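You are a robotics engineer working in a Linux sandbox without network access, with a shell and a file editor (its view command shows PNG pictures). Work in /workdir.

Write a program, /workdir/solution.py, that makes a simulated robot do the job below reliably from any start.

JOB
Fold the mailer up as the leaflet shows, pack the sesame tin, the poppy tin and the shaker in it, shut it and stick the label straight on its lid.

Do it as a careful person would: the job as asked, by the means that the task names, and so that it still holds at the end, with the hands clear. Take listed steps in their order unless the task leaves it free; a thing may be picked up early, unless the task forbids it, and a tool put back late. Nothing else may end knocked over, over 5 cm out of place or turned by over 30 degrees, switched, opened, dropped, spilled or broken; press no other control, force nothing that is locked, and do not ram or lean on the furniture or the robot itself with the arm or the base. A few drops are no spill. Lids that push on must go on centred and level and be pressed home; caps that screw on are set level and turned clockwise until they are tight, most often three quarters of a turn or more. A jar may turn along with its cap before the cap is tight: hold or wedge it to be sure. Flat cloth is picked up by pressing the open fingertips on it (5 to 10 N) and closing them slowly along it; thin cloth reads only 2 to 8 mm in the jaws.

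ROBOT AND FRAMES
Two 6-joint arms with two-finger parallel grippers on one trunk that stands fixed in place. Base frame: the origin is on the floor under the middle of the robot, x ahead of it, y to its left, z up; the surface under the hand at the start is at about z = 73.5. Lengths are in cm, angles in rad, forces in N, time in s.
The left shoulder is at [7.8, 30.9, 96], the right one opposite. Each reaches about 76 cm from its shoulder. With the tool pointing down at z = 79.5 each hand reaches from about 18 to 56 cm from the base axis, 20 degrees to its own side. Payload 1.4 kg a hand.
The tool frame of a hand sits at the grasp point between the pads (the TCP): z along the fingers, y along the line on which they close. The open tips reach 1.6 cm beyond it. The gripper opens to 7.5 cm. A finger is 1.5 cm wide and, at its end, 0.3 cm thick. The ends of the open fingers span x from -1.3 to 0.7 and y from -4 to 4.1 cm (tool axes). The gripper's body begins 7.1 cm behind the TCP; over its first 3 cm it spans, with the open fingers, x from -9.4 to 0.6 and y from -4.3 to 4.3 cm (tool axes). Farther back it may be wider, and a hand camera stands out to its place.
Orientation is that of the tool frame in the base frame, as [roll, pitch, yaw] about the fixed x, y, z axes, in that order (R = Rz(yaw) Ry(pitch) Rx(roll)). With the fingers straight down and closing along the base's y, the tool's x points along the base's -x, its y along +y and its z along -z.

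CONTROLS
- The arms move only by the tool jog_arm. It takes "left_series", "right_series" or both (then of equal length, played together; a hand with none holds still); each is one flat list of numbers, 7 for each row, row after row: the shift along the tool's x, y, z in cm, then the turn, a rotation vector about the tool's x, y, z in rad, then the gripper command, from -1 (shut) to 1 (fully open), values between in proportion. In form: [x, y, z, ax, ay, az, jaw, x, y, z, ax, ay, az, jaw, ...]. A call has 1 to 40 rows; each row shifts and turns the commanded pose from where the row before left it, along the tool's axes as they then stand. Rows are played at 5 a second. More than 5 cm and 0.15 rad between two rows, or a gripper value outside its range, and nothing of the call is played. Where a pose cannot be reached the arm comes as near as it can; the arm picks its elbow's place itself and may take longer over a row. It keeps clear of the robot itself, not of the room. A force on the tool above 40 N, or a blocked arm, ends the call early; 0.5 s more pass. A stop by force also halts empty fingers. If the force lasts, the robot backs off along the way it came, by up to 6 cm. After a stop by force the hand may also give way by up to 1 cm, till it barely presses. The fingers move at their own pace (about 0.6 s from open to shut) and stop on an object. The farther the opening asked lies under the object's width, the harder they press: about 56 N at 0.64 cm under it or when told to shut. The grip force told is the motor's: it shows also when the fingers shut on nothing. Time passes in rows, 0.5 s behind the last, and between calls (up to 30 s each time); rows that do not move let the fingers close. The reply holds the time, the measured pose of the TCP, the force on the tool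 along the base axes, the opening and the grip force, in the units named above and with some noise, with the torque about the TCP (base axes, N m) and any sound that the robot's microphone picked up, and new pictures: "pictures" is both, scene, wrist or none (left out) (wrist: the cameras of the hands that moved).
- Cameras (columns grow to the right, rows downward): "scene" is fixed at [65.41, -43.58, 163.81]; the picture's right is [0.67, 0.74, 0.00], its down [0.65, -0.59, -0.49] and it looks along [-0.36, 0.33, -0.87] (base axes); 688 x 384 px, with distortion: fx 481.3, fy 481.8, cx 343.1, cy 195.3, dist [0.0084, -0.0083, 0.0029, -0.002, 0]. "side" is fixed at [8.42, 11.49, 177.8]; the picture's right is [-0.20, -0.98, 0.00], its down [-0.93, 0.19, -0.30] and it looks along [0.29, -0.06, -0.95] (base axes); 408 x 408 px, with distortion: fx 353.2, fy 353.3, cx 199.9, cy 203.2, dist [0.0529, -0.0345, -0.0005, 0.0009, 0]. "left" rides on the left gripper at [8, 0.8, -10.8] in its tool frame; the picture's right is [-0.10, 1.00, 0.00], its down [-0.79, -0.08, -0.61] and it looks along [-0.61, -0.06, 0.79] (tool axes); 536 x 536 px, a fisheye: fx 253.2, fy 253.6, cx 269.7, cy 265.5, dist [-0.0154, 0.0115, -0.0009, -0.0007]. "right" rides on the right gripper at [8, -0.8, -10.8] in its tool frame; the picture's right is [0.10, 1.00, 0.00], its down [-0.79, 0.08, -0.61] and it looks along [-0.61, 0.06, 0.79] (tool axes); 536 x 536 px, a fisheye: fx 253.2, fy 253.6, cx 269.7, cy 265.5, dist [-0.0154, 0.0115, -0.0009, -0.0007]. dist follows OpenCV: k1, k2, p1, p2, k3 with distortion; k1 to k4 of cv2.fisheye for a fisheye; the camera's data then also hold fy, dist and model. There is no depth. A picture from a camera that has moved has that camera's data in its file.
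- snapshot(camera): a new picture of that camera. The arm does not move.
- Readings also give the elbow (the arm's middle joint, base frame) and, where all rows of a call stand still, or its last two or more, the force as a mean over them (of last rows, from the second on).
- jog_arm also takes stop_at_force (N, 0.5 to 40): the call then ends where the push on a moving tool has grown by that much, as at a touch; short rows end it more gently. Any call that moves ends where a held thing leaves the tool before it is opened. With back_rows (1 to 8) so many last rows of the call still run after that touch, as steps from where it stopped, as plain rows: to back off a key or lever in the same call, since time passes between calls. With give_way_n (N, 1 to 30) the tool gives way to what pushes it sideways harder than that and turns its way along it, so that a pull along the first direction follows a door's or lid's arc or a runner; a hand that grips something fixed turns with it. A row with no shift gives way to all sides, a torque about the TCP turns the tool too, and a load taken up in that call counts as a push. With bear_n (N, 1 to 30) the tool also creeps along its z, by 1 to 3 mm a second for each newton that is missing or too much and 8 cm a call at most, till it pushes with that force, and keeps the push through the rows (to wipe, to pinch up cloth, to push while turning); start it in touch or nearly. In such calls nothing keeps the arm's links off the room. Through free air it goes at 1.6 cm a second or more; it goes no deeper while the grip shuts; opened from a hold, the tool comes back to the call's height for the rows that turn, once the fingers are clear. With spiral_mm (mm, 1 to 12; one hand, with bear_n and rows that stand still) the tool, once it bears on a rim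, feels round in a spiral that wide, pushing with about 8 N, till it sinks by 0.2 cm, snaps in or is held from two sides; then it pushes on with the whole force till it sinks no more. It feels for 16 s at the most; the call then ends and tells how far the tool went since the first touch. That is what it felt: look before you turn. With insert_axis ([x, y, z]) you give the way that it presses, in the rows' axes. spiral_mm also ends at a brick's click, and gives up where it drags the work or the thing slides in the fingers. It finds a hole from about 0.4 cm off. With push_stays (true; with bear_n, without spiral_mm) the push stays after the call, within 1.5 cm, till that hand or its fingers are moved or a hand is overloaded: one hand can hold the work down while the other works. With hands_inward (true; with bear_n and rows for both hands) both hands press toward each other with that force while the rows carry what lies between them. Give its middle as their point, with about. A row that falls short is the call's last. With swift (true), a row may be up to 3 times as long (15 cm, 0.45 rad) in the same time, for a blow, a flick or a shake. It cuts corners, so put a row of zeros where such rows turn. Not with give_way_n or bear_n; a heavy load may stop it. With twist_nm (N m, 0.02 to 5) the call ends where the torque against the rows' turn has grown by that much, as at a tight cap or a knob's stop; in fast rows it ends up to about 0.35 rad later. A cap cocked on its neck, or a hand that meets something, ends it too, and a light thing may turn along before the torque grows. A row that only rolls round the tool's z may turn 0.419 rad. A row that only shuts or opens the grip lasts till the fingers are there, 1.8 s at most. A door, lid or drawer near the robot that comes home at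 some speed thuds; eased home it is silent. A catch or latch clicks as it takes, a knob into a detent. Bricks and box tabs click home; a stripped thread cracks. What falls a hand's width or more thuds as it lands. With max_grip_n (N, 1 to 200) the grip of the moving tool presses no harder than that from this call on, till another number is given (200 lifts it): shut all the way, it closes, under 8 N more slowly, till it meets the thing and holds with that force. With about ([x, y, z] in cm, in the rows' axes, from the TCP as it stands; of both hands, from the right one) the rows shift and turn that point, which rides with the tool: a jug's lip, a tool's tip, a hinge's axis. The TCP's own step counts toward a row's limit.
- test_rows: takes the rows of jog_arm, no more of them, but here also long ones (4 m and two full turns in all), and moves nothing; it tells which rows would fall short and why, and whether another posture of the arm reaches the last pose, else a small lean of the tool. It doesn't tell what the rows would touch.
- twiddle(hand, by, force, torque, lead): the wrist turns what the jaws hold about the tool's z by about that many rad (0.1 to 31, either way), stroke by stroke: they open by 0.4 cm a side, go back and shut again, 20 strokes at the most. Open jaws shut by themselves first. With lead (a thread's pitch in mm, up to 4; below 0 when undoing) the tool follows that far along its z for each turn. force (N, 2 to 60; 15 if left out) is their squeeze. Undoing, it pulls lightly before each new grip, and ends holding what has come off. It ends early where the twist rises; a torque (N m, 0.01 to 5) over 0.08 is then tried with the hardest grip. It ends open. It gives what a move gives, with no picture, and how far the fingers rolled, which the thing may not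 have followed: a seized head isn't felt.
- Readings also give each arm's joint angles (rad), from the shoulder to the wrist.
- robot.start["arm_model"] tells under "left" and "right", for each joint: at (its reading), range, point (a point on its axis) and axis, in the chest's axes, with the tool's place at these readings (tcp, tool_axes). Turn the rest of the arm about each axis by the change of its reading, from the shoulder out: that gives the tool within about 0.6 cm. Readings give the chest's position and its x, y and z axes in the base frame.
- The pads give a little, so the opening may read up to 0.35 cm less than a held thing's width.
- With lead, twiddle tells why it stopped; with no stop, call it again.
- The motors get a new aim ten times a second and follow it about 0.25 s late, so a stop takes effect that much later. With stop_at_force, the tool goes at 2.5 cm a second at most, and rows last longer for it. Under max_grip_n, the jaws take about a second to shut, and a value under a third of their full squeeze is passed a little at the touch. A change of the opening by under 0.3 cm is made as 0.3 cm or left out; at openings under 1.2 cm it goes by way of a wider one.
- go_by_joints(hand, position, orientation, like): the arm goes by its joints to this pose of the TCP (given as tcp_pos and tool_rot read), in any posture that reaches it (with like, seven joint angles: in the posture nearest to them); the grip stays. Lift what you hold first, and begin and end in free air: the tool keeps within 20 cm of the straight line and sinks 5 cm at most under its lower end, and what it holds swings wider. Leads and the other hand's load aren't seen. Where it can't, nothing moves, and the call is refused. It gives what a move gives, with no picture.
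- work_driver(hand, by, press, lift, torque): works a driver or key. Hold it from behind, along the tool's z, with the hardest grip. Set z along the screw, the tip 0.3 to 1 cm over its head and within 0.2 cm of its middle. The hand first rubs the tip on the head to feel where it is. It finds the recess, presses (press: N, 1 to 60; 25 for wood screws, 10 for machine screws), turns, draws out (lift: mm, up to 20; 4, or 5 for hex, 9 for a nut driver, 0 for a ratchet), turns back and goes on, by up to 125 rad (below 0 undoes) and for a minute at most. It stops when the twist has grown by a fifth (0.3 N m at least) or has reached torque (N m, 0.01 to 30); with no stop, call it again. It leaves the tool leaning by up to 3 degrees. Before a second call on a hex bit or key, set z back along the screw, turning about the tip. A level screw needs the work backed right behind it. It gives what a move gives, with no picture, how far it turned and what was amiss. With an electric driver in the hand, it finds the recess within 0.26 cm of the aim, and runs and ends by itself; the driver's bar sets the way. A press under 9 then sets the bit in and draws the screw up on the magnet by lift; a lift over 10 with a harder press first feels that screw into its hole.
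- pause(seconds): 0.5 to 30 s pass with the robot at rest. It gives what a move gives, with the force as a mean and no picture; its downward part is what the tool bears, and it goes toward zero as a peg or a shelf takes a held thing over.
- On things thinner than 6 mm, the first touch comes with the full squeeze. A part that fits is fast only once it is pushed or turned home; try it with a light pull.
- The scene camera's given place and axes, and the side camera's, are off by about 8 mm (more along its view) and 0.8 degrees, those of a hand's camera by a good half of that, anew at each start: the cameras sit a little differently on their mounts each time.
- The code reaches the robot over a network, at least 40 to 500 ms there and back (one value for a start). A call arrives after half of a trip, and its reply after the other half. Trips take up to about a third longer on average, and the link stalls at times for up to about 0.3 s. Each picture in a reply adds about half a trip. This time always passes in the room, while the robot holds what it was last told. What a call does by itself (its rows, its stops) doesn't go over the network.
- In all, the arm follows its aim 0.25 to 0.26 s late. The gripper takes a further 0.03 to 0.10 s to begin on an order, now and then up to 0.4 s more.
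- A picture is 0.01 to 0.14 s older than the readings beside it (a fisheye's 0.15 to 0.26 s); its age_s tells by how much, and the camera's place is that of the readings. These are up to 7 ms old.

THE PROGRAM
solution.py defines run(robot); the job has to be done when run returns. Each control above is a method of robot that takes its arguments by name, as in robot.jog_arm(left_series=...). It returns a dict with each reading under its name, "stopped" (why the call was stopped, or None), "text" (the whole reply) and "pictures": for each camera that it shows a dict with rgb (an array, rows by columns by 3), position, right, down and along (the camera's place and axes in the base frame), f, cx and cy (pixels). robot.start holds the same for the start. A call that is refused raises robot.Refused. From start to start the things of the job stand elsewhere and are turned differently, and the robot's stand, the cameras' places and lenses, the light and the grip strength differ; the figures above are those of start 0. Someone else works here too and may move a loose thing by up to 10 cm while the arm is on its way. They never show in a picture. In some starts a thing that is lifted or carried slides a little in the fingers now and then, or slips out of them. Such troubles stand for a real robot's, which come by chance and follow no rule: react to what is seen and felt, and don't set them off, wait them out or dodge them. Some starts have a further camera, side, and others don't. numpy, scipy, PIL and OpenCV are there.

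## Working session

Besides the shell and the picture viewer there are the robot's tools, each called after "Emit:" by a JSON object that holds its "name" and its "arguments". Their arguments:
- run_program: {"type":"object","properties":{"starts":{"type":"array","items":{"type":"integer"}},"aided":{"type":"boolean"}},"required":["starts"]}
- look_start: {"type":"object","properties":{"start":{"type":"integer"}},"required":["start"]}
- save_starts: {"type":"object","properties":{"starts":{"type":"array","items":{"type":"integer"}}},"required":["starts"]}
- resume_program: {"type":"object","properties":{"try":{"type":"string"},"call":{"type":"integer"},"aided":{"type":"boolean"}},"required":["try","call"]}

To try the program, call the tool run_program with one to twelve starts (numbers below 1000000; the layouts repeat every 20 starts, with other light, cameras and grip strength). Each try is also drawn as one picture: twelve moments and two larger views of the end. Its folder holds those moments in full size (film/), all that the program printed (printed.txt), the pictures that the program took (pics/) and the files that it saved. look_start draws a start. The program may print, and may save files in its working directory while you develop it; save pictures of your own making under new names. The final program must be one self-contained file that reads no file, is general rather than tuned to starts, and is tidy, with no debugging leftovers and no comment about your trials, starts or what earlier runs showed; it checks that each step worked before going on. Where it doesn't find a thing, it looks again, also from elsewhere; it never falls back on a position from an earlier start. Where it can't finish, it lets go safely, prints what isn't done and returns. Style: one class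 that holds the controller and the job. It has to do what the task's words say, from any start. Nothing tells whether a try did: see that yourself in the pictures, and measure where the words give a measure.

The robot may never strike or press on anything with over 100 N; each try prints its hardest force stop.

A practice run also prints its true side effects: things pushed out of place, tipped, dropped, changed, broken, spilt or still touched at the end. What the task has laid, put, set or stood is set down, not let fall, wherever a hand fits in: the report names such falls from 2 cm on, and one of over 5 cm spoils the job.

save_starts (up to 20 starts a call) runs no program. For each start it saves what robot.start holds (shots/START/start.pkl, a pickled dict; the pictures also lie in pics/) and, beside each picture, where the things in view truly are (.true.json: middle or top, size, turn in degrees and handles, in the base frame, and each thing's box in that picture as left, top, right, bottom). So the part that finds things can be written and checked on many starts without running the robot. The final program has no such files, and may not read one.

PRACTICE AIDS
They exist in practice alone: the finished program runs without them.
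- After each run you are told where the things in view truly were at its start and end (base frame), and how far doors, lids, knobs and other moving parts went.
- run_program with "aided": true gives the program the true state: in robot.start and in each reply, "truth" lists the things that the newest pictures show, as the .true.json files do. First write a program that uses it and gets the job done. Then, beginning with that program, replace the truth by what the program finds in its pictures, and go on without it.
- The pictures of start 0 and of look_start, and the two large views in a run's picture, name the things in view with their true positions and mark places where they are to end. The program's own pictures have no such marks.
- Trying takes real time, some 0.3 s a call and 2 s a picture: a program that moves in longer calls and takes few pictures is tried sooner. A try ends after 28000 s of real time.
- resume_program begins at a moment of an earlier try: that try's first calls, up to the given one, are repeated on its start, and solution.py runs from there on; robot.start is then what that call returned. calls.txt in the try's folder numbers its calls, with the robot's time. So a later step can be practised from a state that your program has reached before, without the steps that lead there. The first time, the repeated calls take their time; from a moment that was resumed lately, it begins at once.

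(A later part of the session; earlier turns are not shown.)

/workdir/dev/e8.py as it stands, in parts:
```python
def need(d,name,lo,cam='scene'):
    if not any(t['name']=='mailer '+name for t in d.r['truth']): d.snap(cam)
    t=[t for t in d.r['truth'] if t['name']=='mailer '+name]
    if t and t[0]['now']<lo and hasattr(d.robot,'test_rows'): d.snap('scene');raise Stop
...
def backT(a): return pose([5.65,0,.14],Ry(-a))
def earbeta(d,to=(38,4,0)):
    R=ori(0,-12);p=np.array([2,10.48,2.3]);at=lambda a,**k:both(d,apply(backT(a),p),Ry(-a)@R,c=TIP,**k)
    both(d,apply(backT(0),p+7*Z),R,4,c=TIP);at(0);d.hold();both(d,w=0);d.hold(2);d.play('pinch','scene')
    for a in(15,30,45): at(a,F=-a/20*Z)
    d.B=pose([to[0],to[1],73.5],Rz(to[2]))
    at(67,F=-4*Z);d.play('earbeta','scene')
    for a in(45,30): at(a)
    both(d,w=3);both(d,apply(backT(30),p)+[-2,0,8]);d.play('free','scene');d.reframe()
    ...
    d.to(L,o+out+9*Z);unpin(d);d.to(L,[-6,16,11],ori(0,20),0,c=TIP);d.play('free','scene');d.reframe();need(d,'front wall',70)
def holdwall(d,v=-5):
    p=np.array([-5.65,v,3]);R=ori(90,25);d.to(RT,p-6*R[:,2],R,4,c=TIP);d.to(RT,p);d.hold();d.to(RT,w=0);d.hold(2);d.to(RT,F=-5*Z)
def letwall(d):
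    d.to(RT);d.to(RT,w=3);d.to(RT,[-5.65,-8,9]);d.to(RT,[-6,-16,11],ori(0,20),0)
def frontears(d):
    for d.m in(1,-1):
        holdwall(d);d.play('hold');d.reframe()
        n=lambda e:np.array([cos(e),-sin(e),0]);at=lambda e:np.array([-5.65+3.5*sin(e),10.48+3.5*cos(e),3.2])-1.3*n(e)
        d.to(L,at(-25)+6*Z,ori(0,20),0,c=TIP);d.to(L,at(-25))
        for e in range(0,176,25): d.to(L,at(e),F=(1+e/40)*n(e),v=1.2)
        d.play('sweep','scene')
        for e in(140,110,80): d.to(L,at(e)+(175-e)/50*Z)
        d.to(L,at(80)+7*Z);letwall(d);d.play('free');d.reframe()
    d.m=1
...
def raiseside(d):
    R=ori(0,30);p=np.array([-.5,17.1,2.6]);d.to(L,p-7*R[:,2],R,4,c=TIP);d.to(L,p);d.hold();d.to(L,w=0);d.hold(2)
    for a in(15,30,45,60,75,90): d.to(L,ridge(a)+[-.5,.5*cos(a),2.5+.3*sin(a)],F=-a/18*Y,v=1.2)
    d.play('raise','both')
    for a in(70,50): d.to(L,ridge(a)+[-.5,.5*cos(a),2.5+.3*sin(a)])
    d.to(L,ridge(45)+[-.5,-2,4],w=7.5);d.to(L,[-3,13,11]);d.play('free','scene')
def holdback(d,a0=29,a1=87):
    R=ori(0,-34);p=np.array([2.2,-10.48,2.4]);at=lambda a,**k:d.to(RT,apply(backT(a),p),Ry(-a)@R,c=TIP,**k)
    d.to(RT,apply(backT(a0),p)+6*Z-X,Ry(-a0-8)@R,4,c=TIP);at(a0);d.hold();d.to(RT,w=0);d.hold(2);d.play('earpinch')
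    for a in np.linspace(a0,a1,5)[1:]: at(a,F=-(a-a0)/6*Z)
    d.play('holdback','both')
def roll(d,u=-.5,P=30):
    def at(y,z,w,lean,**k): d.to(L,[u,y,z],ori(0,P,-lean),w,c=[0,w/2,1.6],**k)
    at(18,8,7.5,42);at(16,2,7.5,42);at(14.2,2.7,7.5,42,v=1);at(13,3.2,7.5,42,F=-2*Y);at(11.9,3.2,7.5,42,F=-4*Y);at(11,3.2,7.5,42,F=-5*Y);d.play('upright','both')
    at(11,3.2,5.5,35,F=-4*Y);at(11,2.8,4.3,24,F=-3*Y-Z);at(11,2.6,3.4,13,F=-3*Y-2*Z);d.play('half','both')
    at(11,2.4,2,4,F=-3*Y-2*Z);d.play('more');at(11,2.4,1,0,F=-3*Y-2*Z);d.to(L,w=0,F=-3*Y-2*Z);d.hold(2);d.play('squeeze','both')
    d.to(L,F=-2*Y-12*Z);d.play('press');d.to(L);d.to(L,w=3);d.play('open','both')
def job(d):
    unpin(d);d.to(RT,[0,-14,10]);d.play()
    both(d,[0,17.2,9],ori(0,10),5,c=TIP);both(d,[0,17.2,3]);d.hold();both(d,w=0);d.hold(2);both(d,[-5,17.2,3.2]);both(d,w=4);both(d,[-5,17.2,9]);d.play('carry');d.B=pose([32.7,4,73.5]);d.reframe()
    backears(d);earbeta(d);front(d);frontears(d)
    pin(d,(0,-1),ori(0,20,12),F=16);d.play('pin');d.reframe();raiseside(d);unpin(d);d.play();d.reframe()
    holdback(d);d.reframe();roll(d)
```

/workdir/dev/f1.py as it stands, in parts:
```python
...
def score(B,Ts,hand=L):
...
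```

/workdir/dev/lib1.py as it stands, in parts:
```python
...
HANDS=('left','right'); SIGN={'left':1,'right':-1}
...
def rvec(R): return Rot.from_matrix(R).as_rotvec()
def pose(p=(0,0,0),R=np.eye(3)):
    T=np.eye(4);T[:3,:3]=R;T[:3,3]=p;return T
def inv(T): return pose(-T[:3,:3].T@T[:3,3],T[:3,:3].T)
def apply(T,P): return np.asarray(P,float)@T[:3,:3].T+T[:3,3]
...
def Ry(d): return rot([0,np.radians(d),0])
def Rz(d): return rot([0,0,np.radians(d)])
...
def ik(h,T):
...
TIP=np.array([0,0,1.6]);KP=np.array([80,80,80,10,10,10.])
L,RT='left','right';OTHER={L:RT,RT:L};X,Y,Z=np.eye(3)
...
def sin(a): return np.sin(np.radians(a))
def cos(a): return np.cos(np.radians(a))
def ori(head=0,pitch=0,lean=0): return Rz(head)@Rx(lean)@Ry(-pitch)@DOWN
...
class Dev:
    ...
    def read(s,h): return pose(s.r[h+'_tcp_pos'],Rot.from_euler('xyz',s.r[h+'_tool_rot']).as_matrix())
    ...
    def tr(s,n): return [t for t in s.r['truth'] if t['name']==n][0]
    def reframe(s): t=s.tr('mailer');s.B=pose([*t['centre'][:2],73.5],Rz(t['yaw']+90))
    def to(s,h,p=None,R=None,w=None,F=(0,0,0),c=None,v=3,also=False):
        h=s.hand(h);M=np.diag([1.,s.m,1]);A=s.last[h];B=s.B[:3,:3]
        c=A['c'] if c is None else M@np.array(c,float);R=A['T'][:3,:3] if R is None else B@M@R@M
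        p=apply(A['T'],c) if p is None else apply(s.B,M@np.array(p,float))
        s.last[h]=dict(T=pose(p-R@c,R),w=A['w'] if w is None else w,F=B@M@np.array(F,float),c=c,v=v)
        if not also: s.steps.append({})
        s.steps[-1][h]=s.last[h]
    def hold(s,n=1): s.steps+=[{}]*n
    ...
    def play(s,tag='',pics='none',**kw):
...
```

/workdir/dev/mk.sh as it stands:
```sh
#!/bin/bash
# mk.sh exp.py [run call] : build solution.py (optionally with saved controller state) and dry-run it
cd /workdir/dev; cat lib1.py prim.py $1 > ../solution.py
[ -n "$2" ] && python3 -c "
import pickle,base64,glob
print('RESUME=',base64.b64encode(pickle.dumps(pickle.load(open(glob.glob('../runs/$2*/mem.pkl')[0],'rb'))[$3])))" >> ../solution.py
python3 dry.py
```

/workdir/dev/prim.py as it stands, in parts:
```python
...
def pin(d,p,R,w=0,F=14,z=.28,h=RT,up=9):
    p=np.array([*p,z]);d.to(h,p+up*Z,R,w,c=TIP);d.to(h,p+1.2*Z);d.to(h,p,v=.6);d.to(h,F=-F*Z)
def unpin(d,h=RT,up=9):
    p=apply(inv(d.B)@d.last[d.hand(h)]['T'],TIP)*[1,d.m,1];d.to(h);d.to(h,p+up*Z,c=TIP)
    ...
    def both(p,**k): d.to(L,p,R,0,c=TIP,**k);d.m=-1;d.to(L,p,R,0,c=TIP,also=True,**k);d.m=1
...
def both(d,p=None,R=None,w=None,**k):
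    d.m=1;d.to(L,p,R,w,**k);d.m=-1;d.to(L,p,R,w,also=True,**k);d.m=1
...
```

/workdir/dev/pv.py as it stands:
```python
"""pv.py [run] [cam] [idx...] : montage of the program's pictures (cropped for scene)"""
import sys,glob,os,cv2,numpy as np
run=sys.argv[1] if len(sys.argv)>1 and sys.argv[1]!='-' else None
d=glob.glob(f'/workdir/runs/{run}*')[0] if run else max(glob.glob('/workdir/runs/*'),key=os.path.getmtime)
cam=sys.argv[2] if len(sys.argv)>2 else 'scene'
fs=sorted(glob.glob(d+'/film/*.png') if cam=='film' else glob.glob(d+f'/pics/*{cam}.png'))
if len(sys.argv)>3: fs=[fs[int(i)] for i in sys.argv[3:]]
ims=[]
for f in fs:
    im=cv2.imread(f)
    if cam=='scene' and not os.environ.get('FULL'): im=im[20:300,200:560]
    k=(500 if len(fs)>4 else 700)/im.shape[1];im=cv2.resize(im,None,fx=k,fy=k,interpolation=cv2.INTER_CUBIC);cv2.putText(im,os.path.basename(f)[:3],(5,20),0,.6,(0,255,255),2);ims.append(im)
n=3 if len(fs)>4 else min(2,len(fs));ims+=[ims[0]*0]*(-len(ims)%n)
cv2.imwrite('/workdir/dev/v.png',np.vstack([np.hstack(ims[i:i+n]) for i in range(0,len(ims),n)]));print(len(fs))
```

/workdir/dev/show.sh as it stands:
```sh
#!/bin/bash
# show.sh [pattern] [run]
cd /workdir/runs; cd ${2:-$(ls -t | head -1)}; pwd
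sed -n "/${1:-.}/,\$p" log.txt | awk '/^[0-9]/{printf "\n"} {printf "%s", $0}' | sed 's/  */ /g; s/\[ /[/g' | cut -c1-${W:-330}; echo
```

View /workdir/dev/v.png

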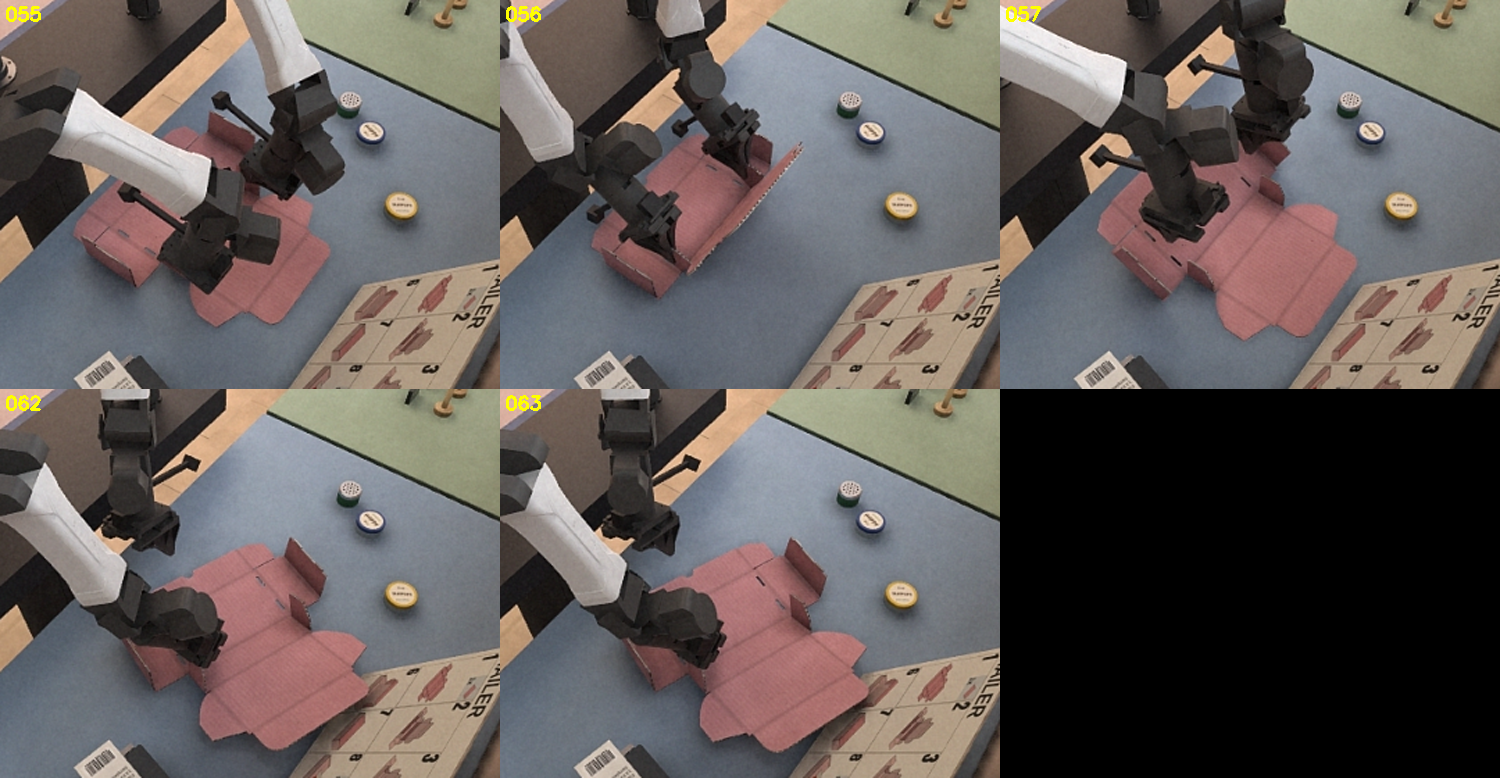

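```bash
cd /workdir/dev; cat > f2.py <<'E'
from f1 import *
import glob
best=[]
for f in sorted(glob.glob('../runs/0[12]*/keep.pkl')):
    for k in pickle.load(open(f,'rb')):
        if len(k)<4 or 'left_tcp_pos' not in k[2]: continue
        n,tag,r,cmd=k
        for h in HANDS:
            T=pose(r[h+'_tcp_pos'],Rot.from_euler('xyz',r[h+'_tool_rot']).as_matrix());D=inv(T)@cmd[h]
            best.append((round(np.linalg.norm(rvec(D[:3,:3])),2),round(np.linalg.norm(D[:3,3]),1),f[8:11],n,tag))
print(sorted(best)[-4:]);print(sorted(best,key=lambda b:b[1])[-4:])
def frontT(a): return pose([-5.65,0,.14],Ry(a-90))
for h,s in((RT,1),(L,-1)):
  for cx,cy in((32,4),(36,4),(36,14),(40,8)):
    for g in(15,35):
      out=[]
      for yaw in(0,-15,-30,-45):
        B=pose([cx,cy,73.5],Rz(yaw*s))
        for a in range(90,170,3):
            R=frontT(a)[:3,:3]@ori(90*s,g);T=pose(apply(frontT(a),[0,3*s,3.3])-1.6*R[:,2],R);m,w=score(B,[(a,T)],h)
            if m<.05: break
        out.append(w)
      print(h,cx,cy,g,out)
E
python3 f2.py
```

```text
[(np.float64(0.44), np.float64(7.3), '024', 78, 'up'), (np.float64(0.44), np.float64(8.3), '024', 77, 'push'), (np.float64(1.01), np.float64(18.2), '026', 27, 'under'), (np.float64(1.03), np.float64(14.7), '026', 28, 'fold')]
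[(np.float64(0.38), np.float64(12.7), '019', 14, 'flick'), (np.float64(1.03), np.float64(14.7), '026', 28, 'fold'), (np.float64(1.01), np.float64(18.2), '026', 27, 'under'), (np.float64(0.41), np.float64(21.2), '010', 3, 'pin')]
right 32 4 15 ['132j4', '144j4', '162j4', '168j5']
right 32 4 35 ['153j4', '165Tw', '168j5', '90Pc']
right 36 4 15 ['123j4', '132j4', '147j4', '168Tw']
right 36 4 35 ['144j4', '162j4', '168j5', '168j5']
right 36 14 15 ['99j4', '96j3', '90j3', '90j3']
right 36 14 35 ['126j4', '147j5', '168j5', '168Tw']
right 40 8 15 ['108j4', '108j4', '114j4', '150j3']
right 40 8 35 ['129j4', '144j3', '168j5', '168Tw']
left 32 4 15 ['138j4', '147j4', '162j4', '165Tw']
left 32 4 35 ['153j4', '162Tw', '168Tw', '90Pc']
left 36 4 15 ['132j4', '141j4', '153j4', '165Tw']
left 36 4 35 ['144j4', '159j4', '168Tw', '168j5']
left 36 14 15 ['135j4', '141j4', '150j4', '162Tw']
left 36 14 35 ['144j4', '153j4', '159Tw', '165Tw']
left 40 8 15 ['126j4', '135j4', '144j4', '159j4']
left 40 8 35 ['138j4', '150j4', '162Tw', '168j5']
```

```bash
cd /workdir/runs; grep -l blocked */log.txt; grep -h -B3 -A2 blocked 0[012][0-7]*/log.txt | cut -c1-150 | head -40; python3 -c "
import pickle
for k in pickle.load(open('028_start16/keep.pkl','rb')):
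    if k[0] in(40,): print(k[2]['text'][:400])"; sed -n '39,44p' 028_start16/calls.txt | cut -c1-200
cd ../dev; python3 - <<'E'
from lib1 import *
for run,ns in(('028',(22,23,25,27,31,32,39)),('024',(77,78)),('019',(14,))):
  import glob
  for k in pickle.load(open(glob.glob(f'../runs/{run}*/keep.pkl')[0],'rb')):
    n,tag,r,cmd=k
    if n in ns:
      for h in HANDS:
        T=pose(r[h+'_tcp_pos'],Rot.from_euler('xyz',r[h+'_tool_rot']).as_matrix());D=inv(T)@cmd[h];print(run,n,tag,h,(cmd[h]-T)[:3,3],round(np.linalg.norm(rvec(D[:3,:3])),2),(ik(h,cmd[h])[0]-ik(h,T)[0])*100)
E
```

```text
018_start16/log.txt
028_start16/log.txt
time: 150.0
left_tcp_pos: [30.03, 6.95, 75.88]
left_tool_rot: [2.916, 0.194, 1.365]
left_wrist_force: [-0.5, -1.5, 0.6]
left_ft_torque: [-0.02, 0.14, 0.01]
left_width: 4.05
left_grasp_force: 0.0
left_joint angles: [0.862, 0.45, 0.0, 2.281, 0.113, 1.559, -0.89]
left_elbow: [14.79, 19.8, 119.81]
right_tcp_pos: [41.04, 0.01, 75.66]
right_tool_rot: [2.436, 0.168, 2.997]
right_wrist_force: [1.3, 0.2, -
39 145.8 s jog_arm
40 150.0 s jog_arm
41 154.8 s jog_arm
42 156.7 s jog_arm
43 156.8 s snapshot
028 22 pin left [0.3 0.2 0.3] 0.01 [-0.4 -0.  -1.3  1.2  0.6 -0.7]
028 22 pin right [-4.1 -4.  -5.1] 0.21 [ 0.2  9.9  5.   5.2  6.6 -1.7]
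028 23 push left [ 0.1 -4.1 -0.3] 0.14 [  4.2   2.4  -0.7  -7.3 -13.3   3.3]
028 23 push right [-3.6 -2.7 -4.8] 0.16 [ 0.8  9.3  4.8  1.3  3.3 -0.6]
028 25 push left [ 0.1 -3.9 -0.3] 0.14 [  4.1   2.7  -1.3  -6.5 -12.8   3.2]
028 25 push right [-3.6 -2.7 -4.8] 0.17 [ 0.9  9.9  3.7  2.6  3.5 -0.9]
028 27 push left [ 0.3 -3.5 -0.3] 0.13 [  3.4   2.9  -1.5  -6.3 -11.7   2.9]
028 27 push right [-3.6 -2.6 -4.8] 0.17 [ 1.  10.1  3.2  3.2  3.6 -0.9]
028 31 pin left [-3.6  3.3 -4.1] 0.19 [-0.2  8.9  3.7  4.7  7.8 -2.2]
028 31 pin right [0.2 0.2 0.2] 0.01 [ 0.1  0.3 -1.2  0.4 -0.6 -0.5]
028 32 push left [-3.3  2.1 -3.9] 0.15 [ 0.4  8.9  2.8  2.7  3.8 -1.4]
028 32 push right [ 0.6  3.8 -0.3] 0.14 [  3.5   2.2  -0.8 -10.6 -10.3   3.1]
028 39 pin left [-0.  -0.1 -0.1] 0.01 [ 0.3  0.5 -0.2  0.1 -0.1 -0.3]
028 39 pin right [-6.5 -6.5 -7.6] 0.38 [-0.1 12.5  5.  17.5 17.  -4. ]
024 77 push left [-0.6 -3.  -7.7] 0.44 [-10.1  43.5   4.  -34.4 -44.2 -14.6]
024 77 push right [0. 0. 0.] 0.0 [0. 0. 0. 0. 0. 0.]
024 78 up left [-0.5 -2.6 -6.8] 0.44 [-10.9  41.1   4.7 -31.3 -44.5 -16.2]
024 78 up right [0. 0. 0.] 0.0 [0. 0. 0. 0. 0. 0.]
019 14 flick left [0. 0. 0.] 0.0 [0. 0. 0. 0. 0. 0.]
019 14 flick right [-9.  -5.2 -7.3] 0.38 [ 2.2 13.7  7.7 16.1 -5.5  1.1]
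```

```bash
cd /workdir/dev; python3 - <<'E'
s=open('e8.py').read()
a=s.index('def earbeta');b=s.index('def holdwall')
s=s[:a]+'''def baseT(a): return pose([5.65,0,.14],Ry(a))@pose([-5.65,0,-.14])
def beta(d,a0,a1,rest,pitch,shift):
    R=ori(0,pitch+a0);p=np.array([1,17.15,2.4])
    def at(a,sh=0,up=0,**k): both(d,apply(baseT(a),p)+[sh,0,up],Ry(a)@R,c=TIP,**k)
    at(a0,up=7,w=5);at(a0);d.hold();both(d,w=0);d.hold(2);d.play('pinch')
    for t in(.25,.5,.75,1): a=a0+t*(a1-a0);at(a,shift*t,F=-(2+a/11)*Z+1.5*Y)
    d.hold();d.play('tilt','scene')
    at((a1+rest)/2,shift/2,F=-3*Z);at(rest);at(rest,w=4);at(rest,up=7 if a0 else 2);d.play('free','scene')
    t=d.tr('mailer');d.B=pose([*t['centre'][:2],73.5],Rz(t['yaw']+90))@pose([-5.65+5.65*cos(t['tilt']),0,0]) if hasattr(d.robot,'test_rows') else d.B
    return t['tilt'] if hasattr(d.robot,'test_rows') else rest
def front(d,s0,to=(35,4,0),v=2.5,r=3.6):
    def at(s,A,r=r,**k): T=pose(apply(baseT(s),[-5.65,0,.14]),Ry(A-90));d.to(RT,apply(T,[0,v,r]),T[:3,:3]@ori(90,35),c=TIP,**k)
    e=apply(baseT(s0),[-11.4,v,.14]);A=62;R=Ry(A-90)@ori(90,35);up=Ry(A-90)[:,2]
    d.to(L,[0,20,16],ori(0,10),0);d.to(RT,[-2,-17,18],also=True);d.to(RT,e+4*up,R,7);d.to(RT,e-2.2*up,v=2);d.hold();d.to(RT,w=0);d.hold(2);d.play('grab','both')
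    at(s0/2,75);at(0,88,F=-3*Z);d.play('down','scene')
    d.B=pose([to[0],to[1],73.5],Rz(to[2]));at(0,70)
    for A in(90,110,125,139): at(0,A,F=-A/14*Z)
    d.hold();d.play('roll','both');d.reframe()
    def press(a,T=0,off=0,phi=0,r=4.3): n=np.array([-sin(a),0,-cos(a)]);d.to(L,np.array([-5.65-r*cos(a),9,.14+r*sin(a)])+(.35+off)*n,ori(0,12,-18),0,c=TIP,F=T*np.array([sin(phi),0,-cos(phi)]),v=2)
    press(135,off=5);press(135,off=1);press(135);press(137,14,phi=18);at(0,139,F=-2*Z,also=True);d.play('take','scene')
    press(143,18,phi=15);at(0,139,w=2.5,also=True);at(0,136,r=8);d.play('out','scene');d.to(RT,[-3,-8,12],ori(90,25))
    press(160,19,phi=8);press(177,23);d.hold();d.play('press','scene')
    press(160,16,phi=8);press(135,10,phi=20);press(115,5,phi=30);press(95,off=.5);press(85,off=2);d.to(L,[-9,15,9],ori(-60,20));d.play('free','scene');d.reframe();need(d,'front wall',70)
'''+s[b:s.index('def job')]
s=s.replace("d.to(L,at(-25)+6*Z,ori(0,20)","d.to(L,at(-25)+6*Z,ori(-60,20)").replace("d.to(RT,[-6,-16,11],ori(0,20),0)","d.to(RT,[-6,-16,11],ori(60,20),0)")
s+='''def job(d):
    d.m=-1;unpin(d);d.to(RT,[8,-12,10]);d.m=1;d.play();d.reframe()
    a=beta(d,0,62,27,25,-4);a=beta(d,a,a+62,42,27,-9);front(d,a);frontears(d)
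    pin(d,(0,-1),ori(0,20,12),F=16);d.play('pin');d.reframe();raiseside(d);unpin(d);d.play();d.reframe()
    holdback(d,40);d.reframe();roll(d)
'''
open('e9.py','w').write(s)
E
./mk.sh e9.py 028 35
```

```text
38 tilt t 9  LIMIT right [0.4 1.2 1.  1.6 1.4 0.3]
37 pinch rcam-plate:1.2
48 press lcam-plate:0.9
49 free lcam-plate:0.0
54 sweep body-body:0.7
56 pin rcam-plate:0.6
57 raise lcam-plate:0.4
61 holdback rcam-plate:1.2
62 upright lcam-plate:1.1
63 half lcam-plate:1.2
64 more lcam-plate:1.3
66 press lcam-plate:0.0
67 open lcam-plate:0.1
calls 32 time 98
```

```bash
cd /workdir/dev; python3 - <<'E'
s=open('e9.py').read()
s=s.replace("ori(0,12,-18)","ori(-25,14,-13)").replace("holdwall(d);d.play('hold');","holdwall(d)\n        if d.m>0: d.B=pose([38.5,4,73.5]);d.to(RT,[-5.65,-5,3.2],ori(90,25),v=1);d.to(RT,[-5.65,-5,3],F=-5*Z)\n        d.play('hold');").replace("a+62,42,27,-9","a+60,42,27,-10")
open('e9.py','w').write(s)
E
./mk.sh e9.py 028 35
```

```text
38 tilt t 9  LIMIT right [0.4 1.2 1.  1.6 1.4 0.3]
37 pinch rcam-plate:1.2
46 take finger-finger:1.0 body-body:1.1
47 out finger-finger:0.5 body-finger:0.3 body-body:1.0
48 press body-finger:0.4
49 free lcam-plate:0.0
54 sweep finger-finger:1.3 body-body:0.7
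calls 32 time 99
```

Emit:
{"name": "resume_program", "arguments": {"try": "028_start16", "call": 35, "aided": true}}

```text
start 16: the program ran to its end; ended at 156 s after 9 calls; force stops 0; side effects: none; picture: runs/029_start16/film.png
truly, at the start (base frame, cm): mailer middle [28.3, -1.7, 73.6], turned -89.0 degrees; sesame tin middle [66.3, 25.2, 74.7], turned -146.0 degrees; mailer inside top [28.7, -1.7, 73.8], turned -89.0 degrees; poppy tin middle [54.9, 18.0, 74.7], turned -46.0 degrees; shaker middle [45.6, 27.9, 75.2], turned 151.0 degrees; label middle [48.3, -29.9, 81.0], turned -102.0 degrees; mailer left inner wall middle [27.8, 18.5, 73.6], turned to 0.0 degrees (shut 90.0, open 0.0); mailer left wall top middle [27.9, 15.3, 73.6], turned to 0.0 degrees (shut 90.0, open 0.0); mailer left back ear middle [36.4, 11.5, 73.6], turned to 0.0 degrees (shut 90.0, open 0.0); mailer left outer wall middle [28.0, 12.1, 73.6], turned to 0.0 degrees (shut 90.0, open 0.0); mailer left lid wing middle [45.0, 10.5, 73.6], turned to 0.0 degrees (shut 90.0, open 0.0); mailer right outer wall middle [28.6, -15.4, 73.6], turned to 0.0 degrees (shut 90.0, open 0.0); mailer right front ear middle [20.2, -14.9, 73.6], turned to -0.0 degrees (shut 90.0, open 0.0); mailer front wall middle [19.8, -1.9, 73.6], turned to -0.0 degrees (shut 90.0, open 0.0); mailer right wall top middle [28.7, -18.7, 73.6], turned to 0.0 degrees (shut 90.0, open 0.0); mailer left front ear middle [19.6, 11.1, 73.6], turned to -0.0 degrees (shut 90.0, open 0.0)
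truly, at the end (base frame, cm): mailer middle [31.1, 2.7, 75.5], turned -91.0 degrees; sesame tin middle [66.3, 25.2, 74.7], turned -146.0 degrees; mailer inside top [31.5, 2.7, 75.5], turned -91.0 degrees; poppy tin middle [54.1, 37.3, 74.7], turned -22.0 degrees; shaker middle [47.3, 41.2, 75.2], turned 170.0 degrees; label middle [48.3, -29.9, 81.0], turned -102.0 degrees; mailer front wall middle [23.0, 2.8, 78.2], turned to 0.2 degrees (shut 90.0, open 0.0); mailer right front ear middle [22.9, -10.2, 78.2], turned to 0.3 degrees (shut 90.0, open 0.0); mailer left inner wall middle [32.3, 20.5, 78.1], turned to 79.4 degrees (shut 90.0, open 0.0); mailer left wall top middle [31.4, 19.7, 75.5], turned to -0.6 degrees (shut 90.0, open 0.0); mailer left front ear middle [23.3, 15.8, 78.2], turned to 0.0 degrees (shut 90.0, open 0.0); mailer left outer wall middle [31.3, 16.4, 75.5], turned to 0.0 degrees (shut 90.0, open 0.0); mailer right outer wall middle [30.8, -11.1, 75.5], turned to 0.0 degrees (shut 90.0, open 0.0); mailer right inner wall middle [31.9, -14.3, 78.8], turned to 11.1 degrees (shut 90.0, open 0.0); mailer right wall top middle [30.9, -14.0, 75.8], turned to 75.0 degrees (shut 90.0, open 0.0); mailer left back ear middle [39.4, 13.1, 76.2], turned to 88.8 degrees (shut 90.0, open 0.0)
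truly, parts that move: mailer left inner wall turns from 90 (shut) to 0 (open) degrees: 0 at the start, 0 to 111.2 on the way, 79.4 at the end; mailer left wall top turns from 90 (shut) to 0 (open) degrees: 0 at the start, -15.1 to 9.4 on the way, -0.6 at the end; mailer left back ear turns from 90 (shut) to 0 (open) degrees: 0 at the start, 0 to 172 on the way, 88.8 at the end; mailer left outer wall turns from 90 (shut) to 0 (open) degrees: 0 at the start, -10 to 1 on the way, 0 at the end; mailer left lid wing turns from 90 (shut) to 0 (open) degrees: 0 at the start, 0 to 0.1 on the way, 0.1 at the end; mailer right outer wall turns from 90 (shut) to 0 (open) degrees: 0 at the start, -9.7 to 0.5 on the way, 0 at the end; mailer right front ear turns from 90 (shut) to 0 (open) degrees: -0 at the start, -0 to 0.3 on the way, 0.3 at the end; mailer front wall turns from 90 (shut) to 0 (open) degrees: -0 at the start, -0 to 0.2 on the way, 0.2 at the end
```

```bash
cd /workdir/dev; ./show.sh; python3 pv.py - scene
```

```text
/workdir/runs/029_start16

36 t 130 l [7.6 11.9 9.8] e [-0.4 -0.1 -0.2] F [8 -3 -2] w 0.0 
37 pinch t 134 l [0.5 16.9 2.3] e [-0.5 -0.3 -0.1] F [1 -1 1] w 0.2 r [0.3 -17.1 2.1] e [-0.7 0. -0.3] F [-2 -1 1] w 0.2 LWT=9 M=[33.1,3.0,73.7]0/0 RIW=14 RWT=74
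38 tilt t 137 right hand SHORT: row 12 (row 12: joint 4 at its end (1 is at the shoulder); short by 0.6 LIMIT right [0.4 1.2 1. 1.6 1.4 0.3] l [3.2 17.3 5.1] e [1.8 0.1 -0.2] F [-5 0 10] w 0.2 r [3. -16.8 5.8] e [1.6 0.3 0.5] F [-3 -1 5] w 0.2 LIW=98 LOW=-10 LWT=1 M=[35.5,3.2,78.9]-1/56 ROW=-10 RWT=84
39 free t 140 l [2.3 17.1 6.3] e [-0.2 -0.1 0. ] F [2 -1 -3] w 4.0 r [0.9 -17.5 5. ] e [-1.6 -0.3 -1.3] F [-1 -1 -4] w 4.0 LIW=80 LOW=0 LWT=6 M=[32.1,3.2,75.4]-1/18 RIW=11 ROW=0 RWT=78
40 pinch t 144 l [1.6 16.7 3.6] e [-0.3 -0.4 -0.1] F [1 1 0] w 0.2 r [0.1 -17.3 2.4] e [-1.9 -0.1 -1.3] F [0 1 0] w 0.2 LWT=8 M=[31.7,2.5,73.7]0/0 RIW=15 RWT=74
41 tilt t 147 l [3.2 16.8 4.6] e [6.3 -0.3 -0.5] F [1 0 20] w 0.2 r [1.1 -17.3 5.5] e [4.2 -0.1 0.4] F [7 -2 26] w 0.2 LIW=111 LOW=-7 LWT=-15 M=[32.4,2.7,78.0]-1/43 RIW=21 ROW=-7
42 free t 151 l [3.3 17. 12. ] e [-0.4 -0.2 0.1] F [2 0 -2] w 4.0 r [2.5 -17.3 10.6] e [-1.2 -0.2 -1.3] F [2 1 -2] w 4.0 LIW=79 LOW=0 LWT=-1 M=[31.1,2.7,75.5]-1/19 RIW=11 ROW=0 RWT=75
43 grab t 154 right hand SHORT: row 15 (row 15: the arm would meet the robot's body; short by 0.6 cm and l [-0.4 20. 15.8] e [-0.4 -0. -0.2] F [2 -1 0] w 0.0 r [-10.7 -6.8 10.9] e [-1.2 -9.3 7.2] F [1 0 1] w 5.9 
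44 down t 156 right hand SHORT: row 2 (row 2: the arm would meet the robot's body; short by 2.4 cm and 0 r [-9.6 -4.3 10.3] e [-3.8 -6.8 6.6] F [2 5 0] w 0.0 

6
```

View /workdir/dev/v.png

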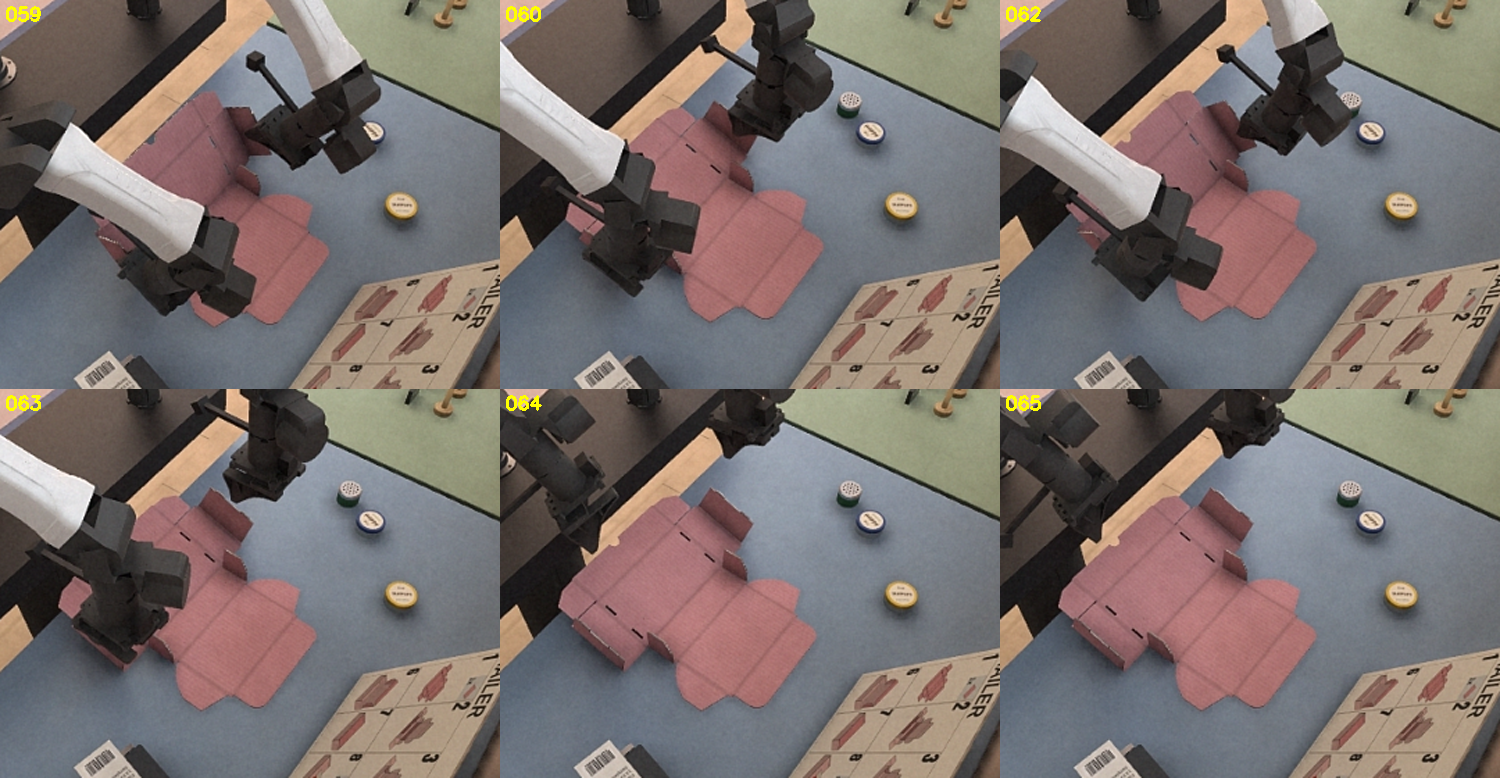

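```bash
cd /workdir/dev
python3 - <<'E'
s=open('e9.py').read()
a=s.index('def beta');b=s.index('def front(')
s=s[:a]+'''def tipped(d,rest):
    if not hasattr(d.robot,'test_rows'): return rest
    t=d.tr('mailer');d.B=pose([*t['centre'][:2],73.5],Rz(t['yaw']+90))@pose([-5.65+5.65*cos(t['tilt']),0,0]);return t['tilt']
def earbeta(d,p0=-21,p1=59):
    R=ori(0,p0);p=np.array([2.8,10.48,2.3]);at=lambda a,up=0,**k:d.to(L,apply(backT(a),p)+up*Z,Ry(-a)@R,c=TIP,**k)
    d.to(L,apply(backT(0),p+6*Z),ori(0,-10),4,c=TIP);at(0);d.hold();d.to(L,w=0);d.hold(2);d.play('pinch')
    for a in np.linspace(0,p1-p0,6)[1:]: at(a,F=-a/12*Z)
    d.hold();d.play('earbeta','scene')
    for a in(60,45,30,15,0): at(a)
    d.to(L,w=3);d.to(L,apply(backT(0),p)+[1,0,6],ori(0,-10));d.play('free','scene')
'''+s[b:]
s=s.replace("a=beta(d,0,62,27,25,-4);a=beta(d,a,a+60,42,27,-10);front(d,a)","d.to(RT,[6,-22,14]);earbeta(d);front(d,tipped(d,37))").replace("A=62;","A=70;").replace("d.to(L,[0,20,16],ori(0,10),0);d.to(RT,[-2,-17,18],also=True)","d.to(L,[6,22,14],ori(0,10),0);d.to(RT,[-2,-12,20],ori(50,25),also=True)").replace("at(s0/2,75)","at(s0/2,78)")
open('e9.py','w').write(s)
E
./mk.sh e9.py 029 36
```

```text
39 earbeta lcam-table:0.9 lcam-plate:0.2
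40 free lcam-plate:0.9
41 grab rfinger-plate:0.0
44 take finger-finger:1.0 finger-body:0.5 body-body:1.1
45 out finger-finger:0.5 body-finger:0.3 body-body:1.0
46 press body-finger:0.4
47 free lcam-plate:0.0
52 sweep finger-finger:1.3 body-body:0.7
calls 29 time 91
```

Emit:
{"name": "resume_program", "arguments": {"try": "029_start16", "call": 36, "aided": true}}

```text
start 16: the program ran to its end; ended at 195 s after 18 calls; force stops 2, the hardest at 40 N; side effects: gift box front is still touched; gift box left front ear is still touched; picture: runs/030_start16/film.png
truly, at the start (base frame, cm): mailer middle [28.3, -1.7, 73.6], turned -89.0 degrees; sesame tin middle [66.3, 25.2, 74.7], turned -146.0 degrees; mailer inside top [28.7, -1.7, 73.8], turned -89.0 degrees; poppy tin middle [54.9, 18.0, 74.7], turned -46.0 degrees; shaker middle [45.6, 27.9, 75.2], turned 151.0 degrees; label middle [48.3, -29.9, 81.0], turned -102.0 degrees; mailer left inner wall middle [27.8, 18.5, 73.6], turned to 0.0 degrees (shut 90.0, open 0.0); mailer left wall top middle [27.9, 15.3, 73.6], turned to 0.0 degrees (shut 90.0, open 0.0); mailer left back ear middle [36.4, 11.5, 73.6], turned to 0.0 degrees (shut 90.0, open 0.0); mailer left outer wall middle [28.0, 12.1, 73.6], turned to 0.0 degrees (shut 90.0, open 0.0); mailer left lid wing middle [45.0, 10.5, 73.6], turned to 0.0 degrees (shut 90.0, open 0.0); mailer right outer wall middle [28.6, -15.4, 73.6], turned to 0.0 degrees (shut 90.0, open 0.0); mailer right front ear middle [20.2, -14.9, 73.6], turned to -0.0 degrees (shut 90.0, open 0.0); mailer front wall middle [19.8, -1.9, 73.6], turned to -0.0 degrees (shut 90.0, open 0.0); mailer right wall top middle [28.7, -18.7, 73.6], turned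 to 0.0 degrees (shut 90.0, open 0.0); mailer left front ear middle [19.6, 11.1, 73.6], turned to -0.0 degrees (shut 90.0, open 0.0)
truly, at the end (base frame, cm): mailer middle [40.1, 22.6, 76.9], turned -47.0 degrees; sesame tin middle [67.6, 26.8, 74.7], turned -163.0 degrees; mailer inside top [40.5, 22.8, 77.1], turned -47.0 degrees; poppy tin middle [53.7, 38.3, 74.7], turned -20.0 degrees; shaker middle [47.3, 41.6, 75.2], turned 170.0 degrees; label middle [48.3, -29.9, 81.0], turned -102.0 degrees; mailer left front ear middle [30.1, 27.7, 83.3], turned to 53.3 degrees (shut 90.0, open 0.0); mailer right front ear middle [45.3, 11.7, 76.5], turned to 75.8 degrees (shut 90.0, open 0.0); mailer left outer wall middle [31.3, 32.3, 81.0], turned to 0.0 degrees (shut 90.0, open 0.0); mailer front wall middle [36.3, 17.9, 79.7], turned to 83.6 degrees (shut 90.0, open 0.0); mailer left inner wall middle [29.5, 34.2, 85.0], turned to 78.3 degrees (shut 90.0, open 0.0); mailer left wall top middle [29.2, 34.5, 82.1], turned to 8.3 degrees (shut 90.0, open 0.0); mailer right outer wall middle [49.1, 12.8, 73.7], turned to 16.9 degrees (shut 90.0, open 0.0); mailer left back ear middle [39.0, 33.9, 83.5], turned to 87.6 degrees (shut 90.0, open 0.0); mailer right wall top middle [51.1, 10.6, 74.0], turned to 74.9 degrees (shut 90.0, open 0.0); mailer right inner wall middle [51.3, 10.4, 77.1], turned to 10.7 degrees (shut 90.0, open 0.0)
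truly, parts that move: mailer left inner wall turns from 90 (shut) to 0 (open) degrees: 0 at the start, 0 to 79 on the way, 78.3 at the end; mailer left wall top turns from 90 (shut) to 0 (open) degrees: 0 at the start, 0 to 8.3 on the way, 8.3 at the end; mailer left back ear turns from 90 (shut) to 0 (open) degrees: 0 at the start, 0 to 89.7 on the way, 87.6 at the end; mailer left outer wall turns from 90 (shut) to 0 (open) degrees: 0 at the start, 0 to 0.6 on the way, 0 at the end; mailer left lid wing turns from 90 (shut) to 0 (open) degrees: 0 at the start, 0 to 0.1 on the way, 0.1 at the end; mailer right outer wall turns from 90 (shut) to 0 (open) degrees: 0 at the start, 0 to 17 on the way, 16.9 at the end; mailer right front ear turns from 90 (shut) to 0 (open) degrees: -0 at the start, -26.9 to 147.1 on the way, 75.8 at the end; mailer front wall turns from 90 (shut) to 0 (open) degrees: -0 at the start, -0 to 149.2 on the way, 83.6 at the end
```

```bash
cd /workdir/dev; ./show.sh; python3 pv.py - scene
```

```text
/workdir/runs/030_start16

37 t 132 l [7.6 12.1 9.8] e [-0.4 0.1 -0.2] F [1 -1 2] w 0.0 
38 pinch t 136 l [8.4 10.5 2.2] e [-0.1 0.1 -0.2] F [-3 0 1] w 0.2 r [5.8 -22.3 14.1] e [-0.2 -0.3 0.1] F [2 1 0] w 3.0 LBE=90 M=[33.0,3.3,73.7]-1/0
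39 earbeta t 140 l [3.4 10.1 3.6] e [-0.5 -0.4 0.3] F [-1 0 14] w 0.2 BW=80 LBE=87 M=[32.4,3.4,73.7]0/0
40 free t 145 l [9.1 10.4 8.3] e [-0.4 -0.1 -0.2] F [2 0 -1] w 3.0 BW=33 LBE=89 M=[33.9,3.2,76.8]-1/33
41 grab t 149 right hand SHORT: row 16 (row 16: the arm would meet the robot's body; short by 0.5 cm and l [5.7 22. 13.9] e [-0.3 0. -0.1] F [0 -1 1] w 0.0 r [-10.2 1.8 11.6] e [-2.3 -0.7 4.3] F [2 0 4] w 7.0 FW=1
42 down t 151 stopped in row 5 (right hand): the force on the tool passed its limit at 40 N (the reading r [-4.6 3.3 4.8] e [1.2 0.8 1.1] F [0 0 0] w 0.2 BW=30 FW=81 LOW=1 M=[34.5,4.1,73.8]-1/1 ROW=1
43 roll t 154 r [-2.5 2.8 3. ] e [0.5 0.3 0.5] F [-2 0 14] w 0.2 BW=31 FW=138 LFE=-3 LOW=0 M=[35.3,4.6,73.6]0/0 RFE=-3 ROW=0
44 take t 158 l [-2.9 9.3 2.9] e [-0.1 0.3 -0.4] F [-10 4 14] w 0.0 r [-2.8 2.3 3. ] e [0.1 -0.2 0.5] F [-9 -8 5] w 0.2 FW=140 LFE=-7 M=[35.2,4.6,73.6]0/0 RFE=-7
45 out t 159 LIMIT right [0.6 1.5 0.3 1.6 0.6 -0.8] l [-2.7 9.2 2.7] e [-0.3 0.2 -0.3] F [-7 1 16] w 0.0 r [-0.4 2.2 5.1] e [-0.5 -0.3 -0.6] F [0 2 0] w 2.5 FW=143 LFE=-13 RFE=-13
46 press t 162 l [-2.9 9.2 1.8] e [-1.5 0.2 1.1] F [-5 2 34] w 0.0 r [-3.4 -8.3 11.5] e [-0.4 -0.3 -0.5] F [2 2 0] w 2.5 FW=149 LFE=-27 RFE=-27
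47 free t 165 l [-9.3 15.1 8.8] e [-0.3 0.1 -0.2] F [1 -1 -2] w 0.0 FW=86 LFE=-11 M=[35.4,4.7,73.7]-1/0 RFE=-11
48 hold t 169 r [-6.7 -5.5 2.5] e [-1. -0.5 -0.5] F [-3 -2 8] w 0.2 BW=30 FW=92 M=[37.2,3.9,73.6]0/0
49 sweep t 174 l [-4.8 9. 3.1] e [-0.7 1.9 -0.1] F [12 3 1] w 0.0 LFE=148 M=[36.6,4.1,73.6]4/0
50 free t 178 l [-2.3 12.4 10.3] e [0.1 0.1 0.1] F [0 0 -1] w 0.0 r [-6.6 -16.2 10.7] e [-0.6 -0.2 -0.3] F [4 2 1] w 0.0 FW=86 LFE=78 M=[36.9,4.1,73.6]2/0
51 hold t 182 l [-5.7 5.2 2.8] e [-0.1 0.2 -0.2] F [-1 0 5] w 0.2 FW=91 M=[36.7,4.1,73.6]2/0
52 sweep t 187 r [-4.6 -8.9 3. ] e [-0.5 -1.8 -0.2] F [13 -2 3] w 0.0 M=[36.1,3.8,73.7]-1/0 RFE=147
53 free t 191 l [-6.5 15.8 10.7] e [-0.5 -0.2 -0.3] F [2 1 -5] w 0.2 r [-2.8 -12.5 9.9] e [-0.4 -0.2 -0.3] F [0 0 -1] w 0.0 FW=65 LBE=88 LFE=72 LIW=78 M=[38.6,14.5,76.8]31/26 RFE=76 ROW=1
54 pin t 195 stopped in row 16 (right hand): the force on the tool passed its limit at 40 N (the readin r [-4. -3.4 1.1] e [-4. -2.4 0.8] F [2 1 0] w 0.0 FW=84 LFE=53 M=[40.1,22.6,76.9]43/17 ROW=17 RWT=75

11
```

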